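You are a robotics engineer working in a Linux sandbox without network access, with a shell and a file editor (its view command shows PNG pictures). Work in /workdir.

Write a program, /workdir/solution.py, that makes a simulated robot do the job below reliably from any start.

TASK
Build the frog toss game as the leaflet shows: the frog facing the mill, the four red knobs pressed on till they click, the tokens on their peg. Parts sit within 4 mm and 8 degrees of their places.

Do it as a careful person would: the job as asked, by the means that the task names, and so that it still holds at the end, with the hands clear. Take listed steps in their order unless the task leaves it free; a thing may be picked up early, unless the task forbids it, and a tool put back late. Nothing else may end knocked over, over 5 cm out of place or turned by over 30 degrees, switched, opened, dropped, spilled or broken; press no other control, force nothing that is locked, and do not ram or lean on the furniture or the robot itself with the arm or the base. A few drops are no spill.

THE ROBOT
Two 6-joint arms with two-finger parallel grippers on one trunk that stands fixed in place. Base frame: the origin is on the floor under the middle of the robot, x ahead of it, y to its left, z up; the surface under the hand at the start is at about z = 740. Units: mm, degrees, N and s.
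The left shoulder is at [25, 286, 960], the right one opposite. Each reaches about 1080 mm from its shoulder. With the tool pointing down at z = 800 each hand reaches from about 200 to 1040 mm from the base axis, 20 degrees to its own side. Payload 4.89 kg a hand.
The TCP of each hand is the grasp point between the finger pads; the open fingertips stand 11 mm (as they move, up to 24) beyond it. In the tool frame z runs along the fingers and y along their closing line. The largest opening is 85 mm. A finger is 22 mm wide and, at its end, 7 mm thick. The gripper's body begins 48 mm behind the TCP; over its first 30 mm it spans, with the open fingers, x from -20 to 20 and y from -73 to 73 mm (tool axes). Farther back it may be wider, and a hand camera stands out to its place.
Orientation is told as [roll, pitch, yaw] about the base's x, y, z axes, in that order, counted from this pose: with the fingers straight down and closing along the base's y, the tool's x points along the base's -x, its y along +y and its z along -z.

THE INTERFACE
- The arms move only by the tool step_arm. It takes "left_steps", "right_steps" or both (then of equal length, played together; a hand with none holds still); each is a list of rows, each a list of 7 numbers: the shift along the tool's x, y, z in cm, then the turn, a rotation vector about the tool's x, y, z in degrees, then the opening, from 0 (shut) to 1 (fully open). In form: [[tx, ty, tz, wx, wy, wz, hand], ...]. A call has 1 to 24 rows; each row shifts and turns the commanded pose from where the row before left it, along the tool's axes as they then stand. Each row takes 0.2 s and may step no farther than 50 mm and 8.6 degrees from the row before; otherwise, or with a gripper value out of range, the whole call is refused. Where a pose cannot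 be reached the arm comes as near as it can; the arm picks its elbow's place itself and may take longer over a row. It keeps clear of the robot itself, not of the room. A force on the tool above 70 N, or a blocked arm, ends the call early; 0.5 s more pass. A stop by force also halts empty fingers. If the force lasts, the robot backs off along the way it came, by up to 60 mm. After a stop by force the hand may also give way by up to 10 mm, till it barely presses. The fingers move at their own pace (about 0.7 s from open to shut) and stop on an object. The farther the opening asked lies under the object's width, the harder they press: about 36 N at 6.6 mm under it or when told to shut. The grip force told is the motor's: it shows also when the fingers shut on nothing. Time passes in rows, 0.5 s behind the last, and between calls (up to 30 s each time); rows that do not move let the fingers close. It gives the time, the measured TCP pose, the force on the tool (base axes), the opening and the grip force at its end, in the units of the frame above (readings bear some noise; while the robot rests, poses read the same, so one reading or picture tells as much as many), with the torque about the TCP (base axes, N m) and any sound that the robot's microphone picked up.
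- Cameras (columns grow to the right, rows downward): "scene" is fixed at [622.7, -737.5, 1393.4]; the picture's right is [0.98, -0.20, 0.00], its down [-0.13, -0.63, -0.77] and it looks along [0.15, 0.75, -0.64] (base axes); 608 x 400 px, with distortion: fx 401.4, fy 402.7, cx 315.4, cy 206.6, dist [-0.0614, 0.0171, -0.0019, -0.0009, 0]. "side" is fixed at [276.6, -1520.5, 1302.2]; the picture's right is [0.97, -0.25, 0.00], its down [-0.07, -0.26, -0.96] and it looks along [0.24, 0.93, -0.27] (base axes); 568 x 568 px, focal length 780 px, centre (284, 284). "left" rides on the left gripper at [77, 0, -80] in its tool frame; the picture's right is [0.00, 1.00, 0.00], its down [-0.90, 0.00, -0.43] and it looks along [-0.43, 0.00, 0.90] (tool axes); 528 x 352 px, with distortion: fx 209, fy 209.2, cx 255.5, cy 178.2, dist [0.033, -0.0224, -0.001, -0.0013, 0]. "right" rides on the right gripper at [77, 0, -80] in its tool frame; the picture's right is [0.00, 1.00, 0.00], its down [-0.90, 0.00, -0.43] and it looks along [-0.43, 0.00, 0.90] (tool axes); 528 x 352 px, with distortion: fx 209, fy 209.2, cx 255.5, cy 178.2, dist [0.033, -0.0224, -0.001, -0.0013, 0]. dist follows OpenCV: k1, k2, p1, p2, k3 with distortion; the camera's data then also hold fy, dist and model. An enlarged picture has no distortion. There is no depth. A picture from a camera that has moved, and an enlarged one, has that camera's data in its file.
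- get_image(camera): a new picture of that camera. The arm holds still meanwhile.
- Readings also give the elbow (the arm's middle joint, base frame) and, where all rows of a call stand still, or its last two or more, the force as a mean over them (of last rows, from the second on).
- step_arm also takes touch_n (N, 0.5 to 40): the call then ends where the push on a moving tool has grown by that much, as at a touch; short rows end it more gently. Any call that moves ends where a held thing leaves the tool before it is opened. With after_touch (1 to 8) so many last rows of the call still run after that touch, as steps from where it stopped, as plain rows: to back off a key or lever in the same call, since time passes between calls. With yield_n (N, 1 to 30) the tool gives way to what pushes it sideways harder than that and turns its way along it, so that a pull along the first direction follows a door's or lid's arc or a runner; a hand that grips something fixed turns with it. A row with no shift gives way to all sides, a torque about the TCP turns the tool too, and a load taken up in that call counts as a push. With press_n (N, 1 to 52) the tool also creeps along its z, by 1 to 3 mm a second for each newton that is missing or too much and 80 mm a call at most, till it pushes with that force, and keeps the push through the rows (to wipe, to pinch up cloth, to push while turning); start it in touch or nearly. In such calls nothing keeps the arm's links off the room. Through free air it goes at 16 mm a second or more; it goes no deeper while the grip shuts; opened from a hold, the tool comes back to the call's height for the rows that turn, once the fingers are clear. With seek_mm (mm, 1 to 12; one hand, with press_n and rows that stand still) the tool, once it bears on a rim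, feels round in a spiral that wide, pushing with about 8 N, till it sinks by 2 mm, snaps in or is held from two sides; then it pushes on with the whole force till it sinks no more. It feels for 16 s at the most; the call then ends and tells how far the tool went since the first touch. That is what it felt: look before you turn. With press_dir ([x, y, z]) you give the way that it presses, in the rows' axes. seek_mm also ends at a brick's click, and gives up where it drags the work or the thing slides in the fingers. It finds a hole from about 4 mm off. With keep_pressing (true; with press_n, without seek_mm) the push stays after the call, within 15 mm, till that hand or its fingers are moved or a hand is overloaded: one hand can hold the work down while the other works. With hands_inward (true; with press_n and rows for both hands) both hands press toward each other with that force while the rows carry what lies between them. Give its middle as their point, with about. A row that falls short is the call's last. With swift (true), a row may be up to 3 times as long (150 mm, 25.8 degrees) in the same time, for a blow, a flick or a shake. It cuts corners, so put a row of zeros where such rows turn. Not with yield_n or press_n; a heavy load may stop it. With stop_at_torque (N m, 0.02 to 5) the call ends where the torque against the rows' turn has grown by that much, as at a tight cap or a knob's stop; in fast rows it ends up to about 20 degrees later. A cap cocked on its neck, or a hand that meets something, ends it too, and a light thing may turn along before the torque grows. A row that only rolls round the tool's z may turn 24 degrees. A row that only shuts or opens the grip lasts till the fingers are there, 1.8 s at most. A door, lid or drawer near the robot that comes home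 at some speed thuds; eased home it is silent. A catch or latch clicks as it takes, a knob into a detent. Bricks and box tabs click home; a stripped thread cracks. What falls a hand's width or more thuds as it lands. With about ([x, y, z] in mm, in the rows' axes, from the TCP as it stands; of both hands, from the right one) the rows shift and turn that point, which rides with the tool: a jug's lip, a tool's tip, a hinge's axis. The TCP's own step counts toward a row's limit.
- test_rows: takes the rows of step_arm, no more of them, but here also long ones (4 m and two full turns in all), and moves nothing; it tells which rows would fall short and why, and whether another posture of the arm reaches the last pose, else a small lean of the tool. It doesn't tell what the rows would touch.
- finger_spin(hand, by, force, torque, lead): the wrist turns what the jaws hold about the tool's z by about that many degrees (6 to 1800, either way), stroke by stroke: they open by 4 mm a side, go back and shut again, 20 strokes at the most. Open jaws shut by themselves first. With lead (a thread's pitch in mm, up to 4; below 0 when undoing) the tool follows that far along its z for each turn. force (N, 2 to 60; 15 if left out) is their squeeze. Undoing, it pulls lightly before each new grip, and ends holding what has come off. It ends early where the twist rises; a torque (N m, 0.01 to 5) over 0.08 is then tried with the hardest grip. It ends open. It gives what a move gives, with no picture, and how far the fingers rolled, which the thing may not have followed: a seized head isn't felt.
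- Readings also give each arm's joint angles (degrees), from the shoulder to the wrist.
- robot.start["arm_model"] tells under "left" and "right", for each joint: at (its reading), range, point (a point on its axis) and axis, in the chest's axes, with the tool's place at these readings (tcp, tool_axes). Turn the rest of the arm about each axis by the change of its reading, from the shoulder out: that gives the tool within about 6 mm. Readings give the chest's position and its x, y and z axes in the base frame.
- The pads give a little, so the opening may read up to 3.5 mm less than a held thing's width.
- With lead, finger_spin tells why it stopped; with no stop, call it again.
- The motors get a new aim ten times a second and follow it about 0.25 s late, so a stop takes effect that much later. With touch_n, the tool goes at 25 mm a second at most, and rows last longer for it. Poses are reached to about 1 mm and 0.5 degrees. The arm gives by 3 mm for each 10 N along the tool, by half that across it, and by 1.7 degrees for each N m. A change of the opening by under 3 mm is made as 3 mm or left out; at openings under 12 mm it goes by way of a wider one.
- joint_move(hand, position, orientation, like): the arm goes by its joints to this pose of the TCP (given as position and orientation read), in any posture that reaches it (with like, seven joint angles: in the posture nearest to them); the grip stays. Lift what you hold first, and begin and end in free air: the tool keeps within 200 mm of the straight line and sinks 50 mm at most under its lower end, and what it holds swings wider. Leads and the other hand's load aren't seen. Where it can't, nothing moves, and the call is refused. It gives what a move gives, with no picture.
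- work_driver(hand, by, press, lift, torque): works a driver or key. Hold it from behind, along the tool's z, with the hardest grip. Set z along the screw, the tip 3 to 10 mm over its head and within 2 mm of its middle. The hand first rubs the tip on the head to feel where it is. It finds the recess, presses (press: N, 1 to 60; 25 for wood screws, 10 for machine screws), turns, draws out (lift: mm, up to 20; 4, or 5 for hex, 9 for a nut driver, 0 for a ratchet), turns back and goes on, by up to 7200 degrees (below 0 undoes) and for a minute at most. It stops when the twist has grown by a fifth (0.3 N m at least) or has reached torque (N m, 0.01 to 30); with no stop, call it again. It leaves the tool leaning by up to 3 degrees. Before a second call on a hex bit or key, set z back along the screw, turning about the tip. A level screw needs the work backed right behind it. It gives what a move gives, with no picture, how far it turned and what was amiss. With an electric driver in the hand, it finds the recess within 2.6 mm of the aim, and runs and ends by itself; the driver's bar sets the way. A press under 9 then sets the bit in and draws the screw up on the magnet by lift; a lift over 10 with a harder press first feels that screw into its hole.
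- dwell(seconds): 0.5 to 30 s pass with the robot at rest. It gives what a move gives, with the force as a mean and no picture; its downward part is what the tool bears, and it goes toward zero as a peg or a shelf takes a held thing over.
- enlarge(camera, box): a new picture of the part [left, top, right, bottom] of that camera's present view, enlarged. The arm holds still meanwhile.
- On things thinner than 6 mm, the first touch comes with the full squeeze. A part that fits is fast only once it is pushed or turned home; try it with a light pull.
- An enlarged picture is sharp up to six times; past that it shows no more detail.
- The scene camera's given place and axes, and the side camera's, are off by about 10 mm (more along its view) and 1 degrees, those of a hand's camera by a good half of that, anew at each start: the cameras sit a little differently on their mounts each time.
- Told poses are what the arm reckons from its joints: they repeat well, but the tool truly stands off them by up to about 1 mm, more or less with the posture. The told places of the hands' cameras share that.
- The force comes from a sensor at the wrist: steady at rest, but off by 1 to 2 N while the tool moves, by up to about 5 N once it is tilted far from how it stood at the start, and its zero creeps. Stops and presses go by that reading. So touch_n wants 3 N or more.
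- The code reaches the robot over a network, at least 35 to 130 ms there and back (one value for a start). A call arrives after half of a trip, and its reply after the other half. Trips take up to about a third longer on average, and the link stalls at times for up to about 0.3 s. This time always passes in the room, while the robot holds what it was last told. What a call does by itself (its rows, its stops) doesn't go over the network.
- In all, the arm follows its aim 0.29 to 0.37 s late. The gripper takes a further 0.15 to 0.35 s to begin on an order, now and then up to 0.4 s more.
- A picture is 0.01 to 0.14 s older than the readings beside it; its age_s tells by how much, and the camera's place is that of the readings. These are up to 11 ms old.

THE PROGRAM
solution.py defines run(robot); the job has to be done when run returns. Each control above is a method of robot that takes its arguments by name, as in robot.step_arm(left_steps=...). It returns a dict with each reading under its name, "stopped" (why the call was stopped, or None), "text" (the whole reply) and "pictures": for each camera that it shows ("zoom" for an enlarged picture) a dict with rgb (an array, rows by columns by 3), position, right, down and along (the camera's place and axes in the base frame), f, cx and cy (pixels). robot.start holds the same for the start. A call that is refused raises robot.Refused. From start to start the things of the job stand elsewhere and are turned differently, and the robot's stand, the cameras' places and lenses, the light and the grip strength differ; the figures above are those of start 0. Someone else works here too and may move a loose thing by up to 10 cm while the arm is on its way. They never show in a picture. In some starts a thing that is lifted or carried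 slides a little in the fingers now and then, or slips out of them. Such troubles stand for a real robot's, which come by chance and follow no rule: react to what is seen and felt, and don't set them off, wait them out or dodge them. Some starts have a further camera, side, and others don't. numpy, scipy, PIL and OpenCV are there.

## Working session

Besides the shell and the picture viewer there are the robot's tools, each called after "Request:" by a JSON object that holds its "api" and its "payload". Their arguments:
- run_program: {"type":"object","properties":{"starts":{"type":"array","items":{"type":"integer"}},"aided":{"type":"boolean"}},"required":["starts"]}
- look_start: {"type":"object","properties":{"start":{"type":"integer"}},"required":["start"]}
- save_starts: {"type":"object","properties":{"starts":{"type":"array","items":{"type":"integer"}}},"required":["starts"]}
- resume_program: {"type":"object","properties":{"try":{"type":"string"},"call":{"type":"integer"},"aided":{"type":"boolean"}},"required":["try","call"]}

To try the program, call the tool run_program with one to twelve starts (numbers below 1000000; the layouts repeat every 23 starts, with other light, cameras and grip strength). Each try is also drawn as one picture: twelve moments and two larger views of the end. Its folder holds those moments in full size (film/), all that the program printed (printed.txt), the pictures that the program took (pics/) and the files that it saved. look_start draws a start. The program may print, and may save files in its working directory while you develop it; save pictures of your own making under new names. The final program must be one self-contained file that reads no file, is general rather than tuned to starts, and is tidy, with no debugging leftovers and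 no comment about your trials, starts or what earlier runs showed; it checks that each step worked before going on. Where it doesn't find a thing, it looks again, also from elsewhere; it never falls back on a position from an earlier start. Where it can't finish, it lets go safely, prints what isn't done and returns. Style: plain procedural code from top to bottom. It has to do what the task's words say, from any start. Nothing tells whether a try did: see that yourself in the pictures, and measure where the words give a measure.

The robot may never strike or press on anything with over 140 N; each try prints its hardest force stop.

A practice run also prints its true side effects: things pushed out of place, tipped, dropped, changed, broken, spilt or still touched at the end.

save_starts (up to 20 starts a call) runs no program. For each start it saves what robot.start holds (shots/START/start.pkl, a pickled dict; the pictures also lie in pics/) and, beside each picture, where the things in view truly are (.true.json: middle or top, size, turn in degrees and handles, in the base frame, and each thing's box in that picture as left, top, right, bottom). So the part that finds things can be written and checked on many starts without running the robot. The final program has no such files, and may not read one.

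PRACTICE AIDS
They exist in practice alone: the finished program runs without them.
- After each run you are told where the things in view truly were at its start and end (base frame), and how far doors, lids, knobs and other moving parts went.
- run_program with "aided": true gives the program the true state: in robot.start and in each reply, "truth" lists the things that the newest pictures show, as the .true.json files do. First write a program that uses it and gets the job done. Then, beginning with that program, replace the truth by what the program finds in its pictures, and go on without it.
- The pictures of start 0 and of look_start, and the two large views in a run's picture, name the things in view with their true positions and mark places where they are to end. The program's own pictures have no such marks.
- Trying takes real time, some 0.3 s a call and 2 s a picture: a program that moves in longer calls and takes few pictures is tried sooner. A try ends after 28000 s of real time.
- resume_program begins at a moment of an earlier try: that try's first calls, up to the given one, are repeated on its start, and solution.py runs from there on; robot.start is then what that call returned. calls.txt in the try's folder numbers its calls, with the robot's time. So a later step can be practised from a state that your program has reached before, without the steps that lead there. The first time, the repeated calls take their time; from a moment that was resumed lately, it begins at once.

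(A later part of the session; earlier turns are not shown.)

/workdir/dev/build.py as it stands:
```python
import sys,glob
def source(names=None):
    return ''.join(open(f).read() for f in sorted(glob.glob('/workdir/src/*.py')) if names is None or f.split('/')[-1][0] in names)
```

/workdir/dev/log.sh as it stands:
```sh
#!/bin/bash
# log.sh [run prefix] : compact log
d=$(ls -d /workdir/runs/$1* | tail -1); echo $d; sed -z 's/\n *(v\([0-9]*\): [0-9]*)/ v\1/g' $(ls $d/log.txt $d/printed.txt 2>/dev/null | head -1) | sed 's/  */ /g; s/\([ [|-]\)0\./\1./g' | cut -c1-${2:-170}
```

Request:
{"api": "run_program", "payload": {"starts": [76,77,78,79]}}

```text
start 76: the program ran to its end; ended at 1963 s after 1960 calls; force stops 0; side effects: none; picture: runs/028_start76/film.png
truly, at the start (base frame, mm): green game cabinet middle [737.0, 130.0, 776.0], turned 89.0 degrees; long divider middle [885.0, 358.0, 767.0], turned -94.0 degrees; short divider middle [841.0, 361.0, 767.0], turned -94.0 degrees; cream game deck middle [687.0, 423.0, 763.0], turned -91.0 degrees; green back board middle [885.0, -155.0, 790.0], turned -90.0 degrees; brass frog middle [802.0, -341.0, 767.0], turned -171.0 degrees; black mill post middle [979.0, -26.0, 762.0], turned 115.0 degrees; blue bridge middle [583.0, 81.0, 768.0], turned -142.0 degrees; black mill post middle [908.0, 181.0, 762.0], turned 66.0 degrees; blue bridge middle [623.0, -343.0, 768.0], turned 20.0 degrees; red paddle mill middle [976.0, -134.0, 754.0], turned -130.0 degrees; brass token middle [623.0, -80.0, 769.0], turned -90.0 degrees; brass token middle [623.0, -155.0, 769.0], turned -90.0 degrees; brass token middle [623.0, -230.0, 769.0], turned -90.0 degrees; red corner knob middle [778.0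, -200.0, 765.0], turned -90.0 degrees; red corner knob middle [715.0, -270.0, 765.0], turned -151.0 degrees
truly, at the end (base frame, mm): green game cabinet middle [737.0, 130.0, 776.0], turned 89.0 degrees; long divider middle [737.0, 130.0, 767.0], turned 89.0 degrees; short divider middle [737.0, 130.0, 767.0], turned -1.0 degrees; cream game deck middle [737.0, 134.0, 836.0], turned -91.0 degrees; green back board middle [885.0, -155.0, 790.0], turned -90.0 degrees; brass frog middle [802.0, -341.0, 767.0], turned -171.0 degrees; black mill post middle [979.0, -26.0, 762.0], turned 115.0 degrees; blue bridge middle [583.0, 81.0, 768.0], turned -142.0 degrees; black mill post middle [908.0, 181.0, 762.0], turned 66.0 degrees; blue bridge middle [623.0, -343.0, 768.0], turned 20.0 degrees; red paddle mill middle [976.0, -134.0, 754.0], turned -130.0 degrees; brass token middle [623.0, -80.0, 769.0], turned -90.0 degrees; brass token middle [623.0, -155.0, 769.0], turned -90.0 degrees; brass token middle [623.0, -230.0, 769.0], turned -90.0 degrees; red corner knob middle [778.0, -200.0, 765.0], turned -90.0 degrees; red corner knob middle [715.0, -270.0, 765.0], turned -151.0 degrees
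Setback: the long divider was dropped for a test.
Setback: the short divider was dropped for a test.
Setback: the deck was dropped for a test.
Setback: the deck is not where it was.
Setback: the deck is not where it was.
Setback: the deck lies where no hand can take it.
Setback: the deck lies where no hand can take it.
Setback: the deck lies where no hand can take it.
Setback: the deck lies where no hand can take it.
Setback: the deck lies where no hand can take it.
Setback: the deck is not where it was.
Setback: the deck lies where no hand can take it.
Setback: the deck lies where no hand can take it.
Setback: the deck lies where no hand can take it.
Setback: the deck lies where no hand can take it.
Setback: the deck is not where it was.
Not done: deck, knob, frog, back board, post, mill, bridge, token
calls 1960 cpu 573 mem 470 16 troubles: 115 the long divider was dropped for a test; 238 the short divider was dropped for a test; 367 the deck was dropped for a test; 558 the deck is not where it was; 745 the deck is not where it was; 795 the deck lies where no hand can take it; 832 the deck lies where no hand can take it; 864 the deck lies where no hand can take it

start 77: the program ran to its end; ended at 1113 s after 1174 calls; force stops 0; side effects: none; picture: runs/028_start77/film.png
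truly, at the start (base frame, mm): green game cabinet middle [733.0, 226.0, 776.0], turned 11.0 degrees; long divider middle [904.0, 481.0, 767.0], turned -75.0 degrees; short divider middle [861.0, 470.0, 767.0], turned -75.0 degrees; cream game deck middle [644.0, 521.0, 763.0], turned -104.0 degrees; green back board middle [835.0, -105.0, 790.0], turned -90.0 degrees; brass frog middle [755.0, 94.0, 759.0], turned 96.0 degrees; black mill post middle [727.0, -326.0, 762.0], turned -136.0 degrees; blue bridge middle [904.0, 0.0, 747.0], turned -126.0 degrees; black mill post middle [648.0, 76.0, 762.0], turned 25.0 degrees; blue bridge middle [705.0, -283.0, 768.0], turned 7.0 degrees; red paddle mill middle [754.0, -215.0, 770.0], turned -149.0 degrees; brass token middle [573.0, -30.0, 769.0], turned -90.0 degrees; brass token middle [573.0, -105.0, 769.0], turned -90.0 degrees; brass token middle [573.0, -180.0, 769.0], turned -90.0 degrees; red corner knob middle [778.0, -89.0, 765.0], turned 21.0 degrees; red corner knob middle [516.0, -229.0, 749.0], turned 1.0 degrees
truly, at the end (base frame, mm): green game cabinet middle [733.0, 226.0, 776.0], turned 11.0 degrees; long divider middle [733.0, 227.0, 767.0], turned -169.0 degrees; short divider middle [789.0, 358.0, 757.0], turned 4.0 degrees; cream game deck middle [644.0, 521.0, 763.0], turned -104.0 degrees; green back board middle [835.0, -105.0, 790.0], turned -90.0 degrees; brass frog middle [755.0, 94.0, 759.0], turned 96.0 degrees; black mill post middle [727.0, -326.0, 762.0], turned -136.0 degrees; blue bridge middle [904.0, 0.0, 747.0], turned -126.0 degrees; black mill post middle [648.0, 76.0, 762.0], turned 25.0 degrees; blue bridge middle [705.0, -283.0, 768.0], turned 7.0 degrees; red paddle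 mill middle [754.0, -215.0, 770.0], turned -149.0 degrees; brass token middle [573.0, -30.0, 769.0], turned -90.0 degrees; brass token middle [573.0, -105.0, 769.0], turned -90.0 degrees; brass token middle [573.0, -180.0, 769.0], turned -90.0 degrees; red corner knob middle [778.0, -89.0, 765.0], turned 21.0 degrees; red corner knob middle [516.0, -229.0, 749.0], turned 1.0 degrees
Setback: the long divider was dropped for a test.
Setback: the short divider was dropped for a test.
Setback: the short divider lies where no hand can take it.
Setback: the short divider lies where no hand can take it.
Setback: the short divider lies where no hand can take it.
Not done: short divider, deck, knob, frog, back board, post, mill, bridge, token
calls 1174 cpu 245 mem 470 5 troubles: 125 the long divider was dropped for a test; 284 the short divider was dropped for a test; 318 the short divider lies where no hand can take it; 374 the short divider lies where no hand can take it; 429 the short divider lies where no hand can take it

start 78: the program ran to its end; ended at 4605 s after 4216 calls; force stops 0; side effects: sapo bridge1 on the floor; picture: runs/028_start78/film.png
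truly, at the start (base frame, mm): green game cabinet middle [815.0, 172.0, 776.0], turned -90.0 degrees; long divider middle [946.0, 434.0, 767.0], turned -88.0 degrees; short divider middle [902.0, 432.0, 767.0], turned -88.0 degrees; cream game deck middle [746.0, 480.0, 763.0], turned -95.0 degrees; green back board middle [935.0, -155.0, 790.0], turned -90.0 degrees; brass frog middle [1009.0, -257.0, 760.0], turned 108.0 degrees; black mill post middle [949.0, 58.0, 762.0], turned 115.0 degrees; blue bridge middle [670.0, 57.0, 768.0], turned -35.0 degrees; black mill post middle [638.0, 175.0, 762.0], turned 41.0 degrees; blue bridge middle [1003.0, -75.0, 768.0], turned -116.0 degrees; red paddle mill middle [858.0, -56.0, 770.0], turned 105.0 degrees; brass token middle [673.0, -80.0, 769.0], turned -90.0 degrees; brass token middle [673.0, -155.0, 769.0], turned -90.0 degrees; brass token middle [673.0, -230.0, 769.0], turned -90.0 degrees; red corner knob middle [780.0, -319.0, 753.0], turned -164.0 degrees; red corner knob middle [697.0, -325.0, 749.0], turned -150.0 degrees
truly, at the end (base frame, mm): green game cabinet middle [815.0, 172.0, 776.0], turned -90.0 degrees; long divider middle [816.0, 171.0, 767.0], turned -90.0 degrees; short divider middle [815.0, 172.0, 767.0], turned 0.0 degrees; cream game deck middle [816.0, 172.0, 813.0], turned 90.0 degrees; green back board middle [728.0, 172.0, 836.0], turned 90.0 degrees; brass frog middle [778.0, 172.0, 835.0], turned 89.0 degrees; black mill post middle [839.0, 209.0, 813.0], turned 90.0 degrees; blue bridge middle [419.0, 209.0, 27.0], turned 149.0 degrees; black mill post middle [839.0, 135.0, 813.0], turned 90.0 degrees; blue bridge middle [821.0, 91.0, 819.0], turned -90.0 degrees; red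 paddle mill middle [840.0, 172.0, 828.0], turned -90.0 degrees; brass token middle [890.0, 171.0, 816.0], turned 148.0 degrees; brass token middle [891.0, 172.0, 823.0], turned 77.0 degrees; brass token middle [891.0, 172.0, 809.0], turned -30.0 degrees; red corner knob middle [686.0, 17.0, 749.0], turned -5.0 degrees; red corner knob middle [726.0, 282.0, 815.0], turned -105.0 degrees
Setback: the post was dropped for a test.
Setback: the long divider was dropped for a test.
Setback: the short divider was dropped for a test.
Setback: the deck was dropped for a test.
Setback: the knob was dropped for a test.
Setback: the knob was dropped for a test.
Setback: the knob could not be gripped.
Setback: the knob could not be gripped.
Setback: the knob could not be gripped.
Setback: the knob is not where it was.
Setback: the knob could not be gripped.
Setback: the knob has slipped out of the fingers.
Setback: the knob could not be gripped.
Setback: the knob could not be gripped.
Setback: the knob is not where it was.
Setback: the knob could not be gripped.
Setback: the knob could not be gripped.
Setback: the knob could not be gripped.
Setback: the knob could not be gripped.
Setback: the knob could not be gripped.
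Setback: the knob could not be gripped.
Setback: the frog was dropped for a test.
Setback: the back board was dropped for a test.
Setback: the back board is not where it was.
Setback: the back board is not where it was.
Setback: the mill was dropped for a test.
Setback: the bridge was dropped for a test.
Setback: the token was dropped for a test.
Setback: the token was dropped for a test.
Setback: the token lies where no hand can take it.
Setback: the knob is not where it was.
Setback: the knob could not be gripped.
Not done: knob, bridge
calls 4216 cpu 1040 mem 795 32 troubles: 127 the post was dropped for a test; 190 the long divider was dropped for a test; 327 the short divider was dropped for a test; 474 the deck was dropped for a test; 615 the knob was dropped for a test; 694 the knob was dropped for a test; 774 the knob could not be gripped; 858 the knob could not be gripped

start 79: the program ran to its end; ended at 5165 s after 3587 calls; force stops 0; side effects: none; picture: runs/028_start79/film.png
truly, at the start (base frame, mm): green game cabinet middle [635.0, 122.0, 776.0], turned -88.0 degrees; long divider middle [897.0, 407.0, 767.0], turned -95.0 degrees; short divider middle [853.0, 411.0, 767.0], turned -95.0 degrees; cream game deck middle [651.0, 414.0, 763.0], turned -80.0 degrees; green back board middle [826.0, -206.0, 790.0], turned -89.0 degrees; brass frog middle [917.0, -181.0, 767.0], turned -1.0 degrees; black mill post middle [840.0, 89.0, 762.0], turned -10.0 degrees; blue bridge middle [840.0, 180.0, 768.0], turned -23.0 degrees; black mill post middle [529.0, -25.0, 762.0], turned -88.0 degrees; blue bridge middle [758.0, -295.0, 773.0], turned -89.0 degrees; red paddle mill middle [729.0, -200.0, 770.0], turned -22.0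 degrees; brass token middle [563.0, -137.0, 769.0], turned -89.0 degrees; brass token middle [564.0, -212.0, 769.0], turned -89.0 degrees; brass token middle [566.0, -287.0, 769.0], turned -89.0 degrees; red corner knob middle [677.0, -402.0, 749.0], turned 133.0 degrees; red corner knob middle [874.0, 44.0, 753.0], turned 46.0 degrees
truly, at the end (base frame, mm): green game cabinet middle [635.0, 122.0, 776.0], turned -89.0 degrees; long divider middle [635.0, 121.0, 767.0], turned 91.0 degrees; short divider middle [634.0, 122.0, 767.0], turned 2.0 degrees; cream game deck middle [634.0, 121.0, 813.0], turned 91.0 degrees; green back board middle [869.0, 47.0, 744.0], turned 0.0 degrees; brass frog middle [653.0, -127.0, 773.0], turned -59.0 degrees; black mill post middle [659.0, 85.0, 813.0], turned -89.0 degrees; blue bridge middle [639.0, 201.0, 819.0], turned -89.0 degrees; black mill post middle [657.0, 159.0, 813.0], turned -88.0 degrees; blue bridge middle [642.0, 41.0, 819.0], turned 92.0 degrees; red paddle mill middle [658.0, 122.0, 828.0], turned -89.0 degrees; brass token middle [709.0, 123.0, 816.0], turned -76.0 degrees; brass token middle [710.0, 123.0, 823.0], turned -135.0 degrees; brass token middle [709.0, 123.0, 809.0], turned 106.0 degrees; red corner knob middle [542.0, 229.0, 815.0], turned 178.0 degrees; red corner knob middle [722.0, 234.0, 815.0], turned 4.0 degrees
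Setback: the long divider was dropped for a test.
Setback: the short divider was dropped for a test.
Setback: the deck was dropped for a test.
Setback: the knob was dropped for a test.
Setback: the knob was dropped for a test.
Setback: the frog was dropped for a test.
Setback: the frog is not where it was.
Setback: the frog is not where it was.
Setback: the frog is not where it was.
Setback: the frog is not where it was.
Setback: the frog is not where it was.
Setback: the frog is not where it was.
Setback: the frog is not where it was.
Setback: the frog is not where it was.
Setback: the back board was dropped for a test.
Setback: the post was dropped for a test.
Setback: the mill was dropped for a test.
Setback: the bridge was dropped for a test.
Setback: the token was dropped for a test.
Setback: the token was dropped for a test.
Setback: the frog is not where it was.
Setback: the frog is not where it was.
Setback: the frog is not where it was.
Setback: the frog is not where it was.
Setback: the frog is not where it was.
Setback: the frog is not where it was.
Setback: the frog is not where it was.
Setback: the frog is not where it was.
Setback: the frog is not where it was.
Setback: the frog is not where it was.
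Not done: frog, back board
calls 3587 cpu 737 mem 643 30 troubles: 129 the long divider was dropped for a test; 288 the short divider was dropped for a test; 453 the deck was dropped for a test; 622 the knob was dropped for a test; 704 the knob was dropped for a test; 1123 the frog was dropped for a test; 1289 the frog is not where it was; 1411 the frog is not where it was
```

```bash
cd /workdir; dev/log.sh 028_start76 190 | grep -v "^ *[0-9]* look\|entry\|foot" | sed -n 1,110p
```

```text
/workdir/runs/028_start76
 66 borne frog .49
 66 stock cabinet[738. 130. 776.] t0 m1.00 deck[688. 423. 763.] t0 m1.00 tray[ 756. -154. 758.] t0 m1.00 back board[ 886. -155. 791.] t0 m1.00 token[624. -79. 769.] t1 m1.00 token[ 624. -154
--- call 114 cpu 73 mem 470
 66 PLAN long divider left seat cost 1.3 width 6 tilts 0 0 [886. 359. 767.]
 104 hover long divider left found .97 [ .17 1.64 1.02 | .18 -.04 .05] open 30.0 v2
 109 shut gap 6.0 of 6.0 [-.16 .85 .65 | .19 -.08 -.09] [.6, .6, .5]
--- call 122 cpu 74 mem 470
 113 TEST DROP long divider 7 of 9 [759. 164. 853.]
 115 TROUBLE the long divider was dropped for a test
 154 stock long divider[735. 125. 791.] t11 m1.14 missing [] v3
--- call 176 cpu 87 mem 470
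 154 PLAN long divider left seat cost 1.4 width 6 tilts 11 0 [735. 125. 791.]
 179 hover long divider left found .94 [ .45 .45 .18 |-.48 -.03 .02] open 30.0 v4
 186 shut gap 6.0 of 6.0 [ .28 .76 .26 |-.02 .28 -.05] [1.1, .5, .0]
--- call 185 cpu 87 mem 470
 219 SET long divider .91 [-.37 .01 .45 |-.21 -.00 .01] [.4 .5] v9
--- call 246 cpu 90 mem 470
 219 PLAN short divider left seat cost 1.7 width 6 tilts 0 0 [842. 362. 767.]
 226 hover short divider left found .97 [ .37 2.29 1.35 | .27 .14 -.01] open 30.0 v10
 232 shut gap 6.0 of 6.0 [-.37 -.11 .18 | .04 .44 .23] [.6, .0, .2]
--- call 254 cpu 91 mem 470
 237 TEST DROP short divider 9 of 15 [773. 225. 853.]
 238 TROUBLE the short divider was dropped for a test
 279 stock short divider[767. 207. 811.] t0 m1.13 missing [] v11
--- call 308 cpu 103 mem 470
 279 PLAN short divider left seat cost 1.7 width 6 tilts 0 0 [767. 207. 811.]
 300 hover short divider left found .97 [-2.71 1.90 1.13 | .00 .32 .01] open 30.0 v12
 305 shut gap 6.0 of 6.0 [-.02 .05 -.26 | .22 .22 .06] [.8, .6, .7]
--- call 316 cpu 104 mem 470
 344 SET short divider .96 [-.14 .24 .90 | .02 -.02 -.01] [.3 .9] v17
--- call 382 cpu 106 mem 470
 344 PLAN deck left seat cost 2.3 width 44 tilts 0 0 [688. 423. 763.]
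 355 hover deck left found .82 [ .23 .24 .15 | .11 -.13 .01] open 68.0 v18
 362 shut gap 44.0 of 44.0 [-.02 .41 -.11 |-.12 -.17 -.12] [.6, .6, .6]
--- call 393 cpu 107 mem 470
 366 TEST DROP deck 7 of 9 [730. 172. 850.]
 367 TROUBLE the deck was dropped for a test
 416 borne cabinet .15
 416 game now at [737.07 130.22 739.99] from [737.07 130.22 739.99]
 416 stock missing ['deck'] v19
 506 borne cabinet .36
 506 game now at [737.07 130.22 739.99] from [737.07 130.22 739.99]
 506 borne frog .50
 506 borne deck .42
 506 stock deck[737. 134. 837.] t0 m0.90 missing [] v20
--- call 550 cpu 183 mem 470
 506 PLAN deck left seat cost 2.3 width 44 tilts 0 0 [737. 134. 837.]
 544 hover deck left found .36 [-.04 -.04 .04 |-.08 -.08 .04] open 68.0 v21
 558 hover deck left found .43 [ .10 -.41 -.01 |-.01 -.13 .01] open 68.0 v22
 558 TROUBLE the deck is not where it was
 600 borne cabinet .17
 600 game now at [737.07 130.22 739.99] from [737.07 130.22 739.99]
 600 stock missing ['deck'] v23
 699 borne cabinet .30
 699 game now at [737.07 130.22 739.99] from [737.07 130.22 739.99]
 699 borne frog .50
 699 borne deck .44
 699 stock deck[737. 134. 837.] t0 m0.75 missing [] v24
--- call 728 cpu 249 mem 470
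 699 PLAN deck left seat cost 2.3 width 44 tilts 0 0 [737. 134. 837.]
 730 hover deck left found .36 [-.90 -.02 -.13 |-.23 -.17 .05] open 68.0 v25
 745 hover deck left found .42 [-.42 -.43 -.08 |-.07 -.10 .04] open 68.0 v26
 745 TROUBLE the deck is not where it was
 795 borne cabinet .19
 795 game now at [737.07 130.22 739.99] from [737.07 130.22 739.99]
 795 borne deck .49
 795 stock deck[1077. 227. 763.] t0 m1.00 missing [] v27
--- call 806 cpu 260 mem 470
 795 TROUBLE the deck lies where no hand can take it
 832 stock deck[1085. 253. 763.] t0 m1.00 missing [] v28
--- call 831 cpu 262 mem 470
 832 TROUBLE the deck lies where no hand can take it
 864 stock deck[1079. 278. 763.] t0 m1.00 missing [] v29
--- call 856 cpu 264 mem 470
 864 TROUBLE the deck lies where no hand can take it
 889 stock deck[1087. 241. 763.] t0 m1.00 missing [] v30
--- call 879 cpu 266 mem 470
 889 TROUBLE the deck lies where no hand can take it
 920 stock deck[1080. 273. 763.] t0 m1.00 missing [] v31
--- call 903 cpu 268 mem 470
 920 TROUBLE the deck lies where no hand can take it
 941 stock missing ['deck'] v32
 1015 borne cabinet .32
 1015 game now at [737.07 130.22 739.99] from [737.07 130.22 739.99]
 1015 borne deck .41
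 1015 stock deck[738. 134. 837.] t0 m0.58 missing [] v33
--- call 1029 cpu 298 mem 470
 1015 PLAN deck left seat cost 2.3 width 44 tilts 0 0 [738. 134. 837.]
 1048 hover deck left found .37 [-.48 -.22 -.24 |-.07 -.13 .04] open 68.0 v34
 1063 hover deck left found .43 [-.31 -.40 -.36 | .04 -.07 .02] open 68.0 v35
 1063 TROUBLE the deck is not where it was
 1114 borne cabinet .19
 1114 game now at [737.07 130.22 739.99] from [737.07 130.22 739.99]
 1114 stock missing ['deck'] v36
 1216 borne cabinet .23
 1216 game now at [737.07 130.22 739.99] from [737.07 130.22 739.99]
 1216 borne frog .47
 1216 stock missing ['deck'] v37
 1303 borne cabinet .30
 1303 game now at [737.07 130.22 739.99] from [737.07 130.22 739.99]
 1303 borne frog .47
 1303 stock missing ['deck'] v38
 1396 borne cabinet .30
 1396 game now at [737.07 130.22 739.99] from [737.07 130.22 739.99]
 1396 borne frog .46
 1396 stock missing ['deck'] v39
 1457 borne cabinet .17
 1457 game now at [737.07 130.22 739.99] from [737.07 130.22 739.99]
 1457 stock deck[1056. 327. 763.] t0 m1.00 missing [] v40
```

```bash
cd /workdir; dev/log.sh 028_start77 190 | grep -v "^ *[0-9]* look\|entry\|foot" | sed -n 1,70p; cat dev/v.py
```

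```text
/workdir/runs/028_start77
 74 stock cabinet[733. 227. 776.] t0 m1.00 deck[644. 520. 763.] t0 m1.00 tray[ 705. -105. 758.] t0 m1.00 back board[ 835. -105. 790.] t0 m1.00 token[573. -30. 769.] t1 m1.00 token[ 573. -105
--- call 114 cpu 62 mem 470
 74 PLAN long divider left seat cost 1.3 width 6 tilts 0 0 [903. 481. 767.]
 112 hover long divider left found .95 [ .34 -.08 .41 | .97 .16 .02] open 30.0 v2
 118 shut gap 6.1 of 6.0 [ .07 -.04 -.07 | .04 .09 .05] [-.3, .1, .0]
--- call 122 cpu 63 mem 470
 123 TEST DROP long divider 11 of 14 [762. 270. 853.]
 125 TROUBLE the long divider was dropped for a test
 167 stock long divider[765. 241. 776.] t93 m1.38 missing [] v3
--- call 176 cpu 75 mem 470
 167 PLAN long divider right across to [660. -9. 837.] t45 cost 6.7 width 38 tilts 13 45 [765. 241. 776.]
 189 hover long divider right found .88 [-.21 .10 .16 | .20 .19 .03] open 62.0 v4
 197 shut gap 38.1 of 38.0 [ .31 -.05 .65 | .01 .12 -.19] [-1.2, -.9, -.4]
 214 shut gap 6.1 of 6.0 [-.09 -.11 .43 |-.06 .30 .01] [1.8, 1.7, -1.1]
--- call 195 cpu 77 mem 470
 260 SET long divider .94 [ .38 .07 .82 |-.01 -.02 -.08] [.4 .9] v10
--- call 257 cpu 80 mem 470
 260 PLAN short divider left seat cost 1.7 width 6 tilts 0 0 [861. 469. 767.]
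 271 hover short divider left found .97 [-.51 1.79 .81 | .33 -.04 -.03] open 30.0 v11
 277 shut gap 6.1 of 6.0 [-.14 .44 .26 |-.02 .09 .08] [.3, -.4, .2]
--- call 265 cpu 80 mem 470
 282 TEST DROP short divider 9 of 26 [800. 389. 852.]
 284 TROUBLE the short divider was dropped for a test
 318 stock short divider[789. 358. 757.] t34 m1.38 missing [] v12
--- call 311 cpu 91 mem 470
 318 TROUBLE the short divider lies where no hand can take it
 374 stock short divider[789. 358. 758.] t34 m1.17 missing [] v13
--- call 357 cpu 102 mem 470
 374 TROUBLE the short divider lies where no hand can take it
 429 stock short divider[789. 358. 757.] t34 m1.02 missing [] v14
--- call 403 cpu 114 mem 470
 429 TROUBLE the short divider lies where no hand can take it
 488 stock missing ['short divider'] v15
 568 stock missing ['short divider'] v16
 654 stock missing ['short divider'] v17
 738 stock missing ['short divider'] v18
 787 stock missing ['short divider'] v19
 873 stock missing ['short divider'] v20
 953 stock missing ['short divider'] v21
 1040 stock missing ['short divider'] v22
 1098 stock missing ['short divider'] v23
"""v.py RUN n[:i,j] ... : overlays of saved looks"""
import sys,glob;sys.path.insert(0,'/workdir/dev')
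from common import *
import build;exec(build.source())
def look(run,n):
    P,W,idx,label=pickle.load(open(glob.glob('/workdir/runs/%sv%03d.pkl'%(run if run[-1]=='/' else run+'*/',n))[0],'rb'))
    world.things=[]
    for d in W:
        t=new_thing(d['kind'],d['T']);vars(t).update(d);world.things.append(t)
    pics=[]
    for d in P:
        p=SimpleNamespace(**d);p.rgb=np.ascontiguousarray(cv2.imdecode(p.rgb,1)[...,::-1]);p.rgb=p.rgb if hasattr(p,'blurred') else cv2.GaussianBlur(p.rgb,(0,0),.7);p.masks={};pics.append(p)
    return pics,[world.things[i] for i in idx],label
def draw(p,things,sc=1.):
    im=cv2.resize(p.rgb,None,fx=sc,fy=sc,interpolation=cv2.INTER_CUBIC)
    for t,c in zip(things,[(0,255,255),(255,0,255),(0,255,0)]*9):
        for u in (project(p,outline(t,p)[0])+.5)*sc-.5: cv2.circle(im,(int(u[0]*16),int(u[1]*16)),9,c,-1,cv2.LINE_AA,4)
    return im
def resid(p,things,sc=1.5,reach=1.5):
    im=cv2.resize(p.rgb,None,fx=sc,fy=sc,interpolation=cv2.INTER_CUBIC)
    for t in things:
        P,S=outline(t,p)
        if len(P)<5: continue
        T=edge_terms(p,P,S,crowding(p,P,S),reach);u=project(p,P);n=unit(project(p,P+S/10)-u)[:,::-1]*(1,-1)
        for a,b,c in zip(u,u+T[:,:1]*n,T[:,1]):
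            A,B=[tuple((((q+.5)*sc-.5)*16).astype(int)) for q in (a,b)]
            if c>.3: cv2.line(im,A,B,(255,0,0),1,cv2.LINE_AA,4)
            cv2.circle(im,A,12,(0,255,255) if c>.3 else (255,0,255),-1,cv2.LINE_AA,4)
    return im
if __name__=='__main__':
    ims=[];L=[];sc=1.;raw=False;res=False
    for a in sys.argv[2:]:
        if a[0]=='x': sc=float(a[1:]);continue
        if a=='res': res=True;continue
        if a=='raw': raw=True;continue
        n,_,sel=a.partition(':');pics,things,label=look(sys.argv[1],int(n))
        for i in (map(int,sel.split(',')) if sel else range(len(pics))):
            if res:
                keep=[t.T for t in things]
                for r in(3,1.5): fit(things,[(np.eye(3),(3,)*6)]*len(things),[pics[i]],r)
            ims.append((resid if res else draw)(pics[i],[] if raw else things,max(sc,1)))
            if res:
                for t,T in zip(things,keep): t.T=T
            pass;L.append('%s:%d %s %s %s'%(n,i,label,pics[i].hand,things[0].kind if things else ''))
    sheet(ims,min(len(ims),int(3.01/sc)),labels=L,scale=min(sc,1))
```

```bash
cd /workdir; export OMP_NUM_THREADS=1; python dev/v.py 028_start76 22 && cp m.png m2.png; python dev/v.py 028_start77 12:1,7,13,19,25,31
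```

```text
(no output)
```

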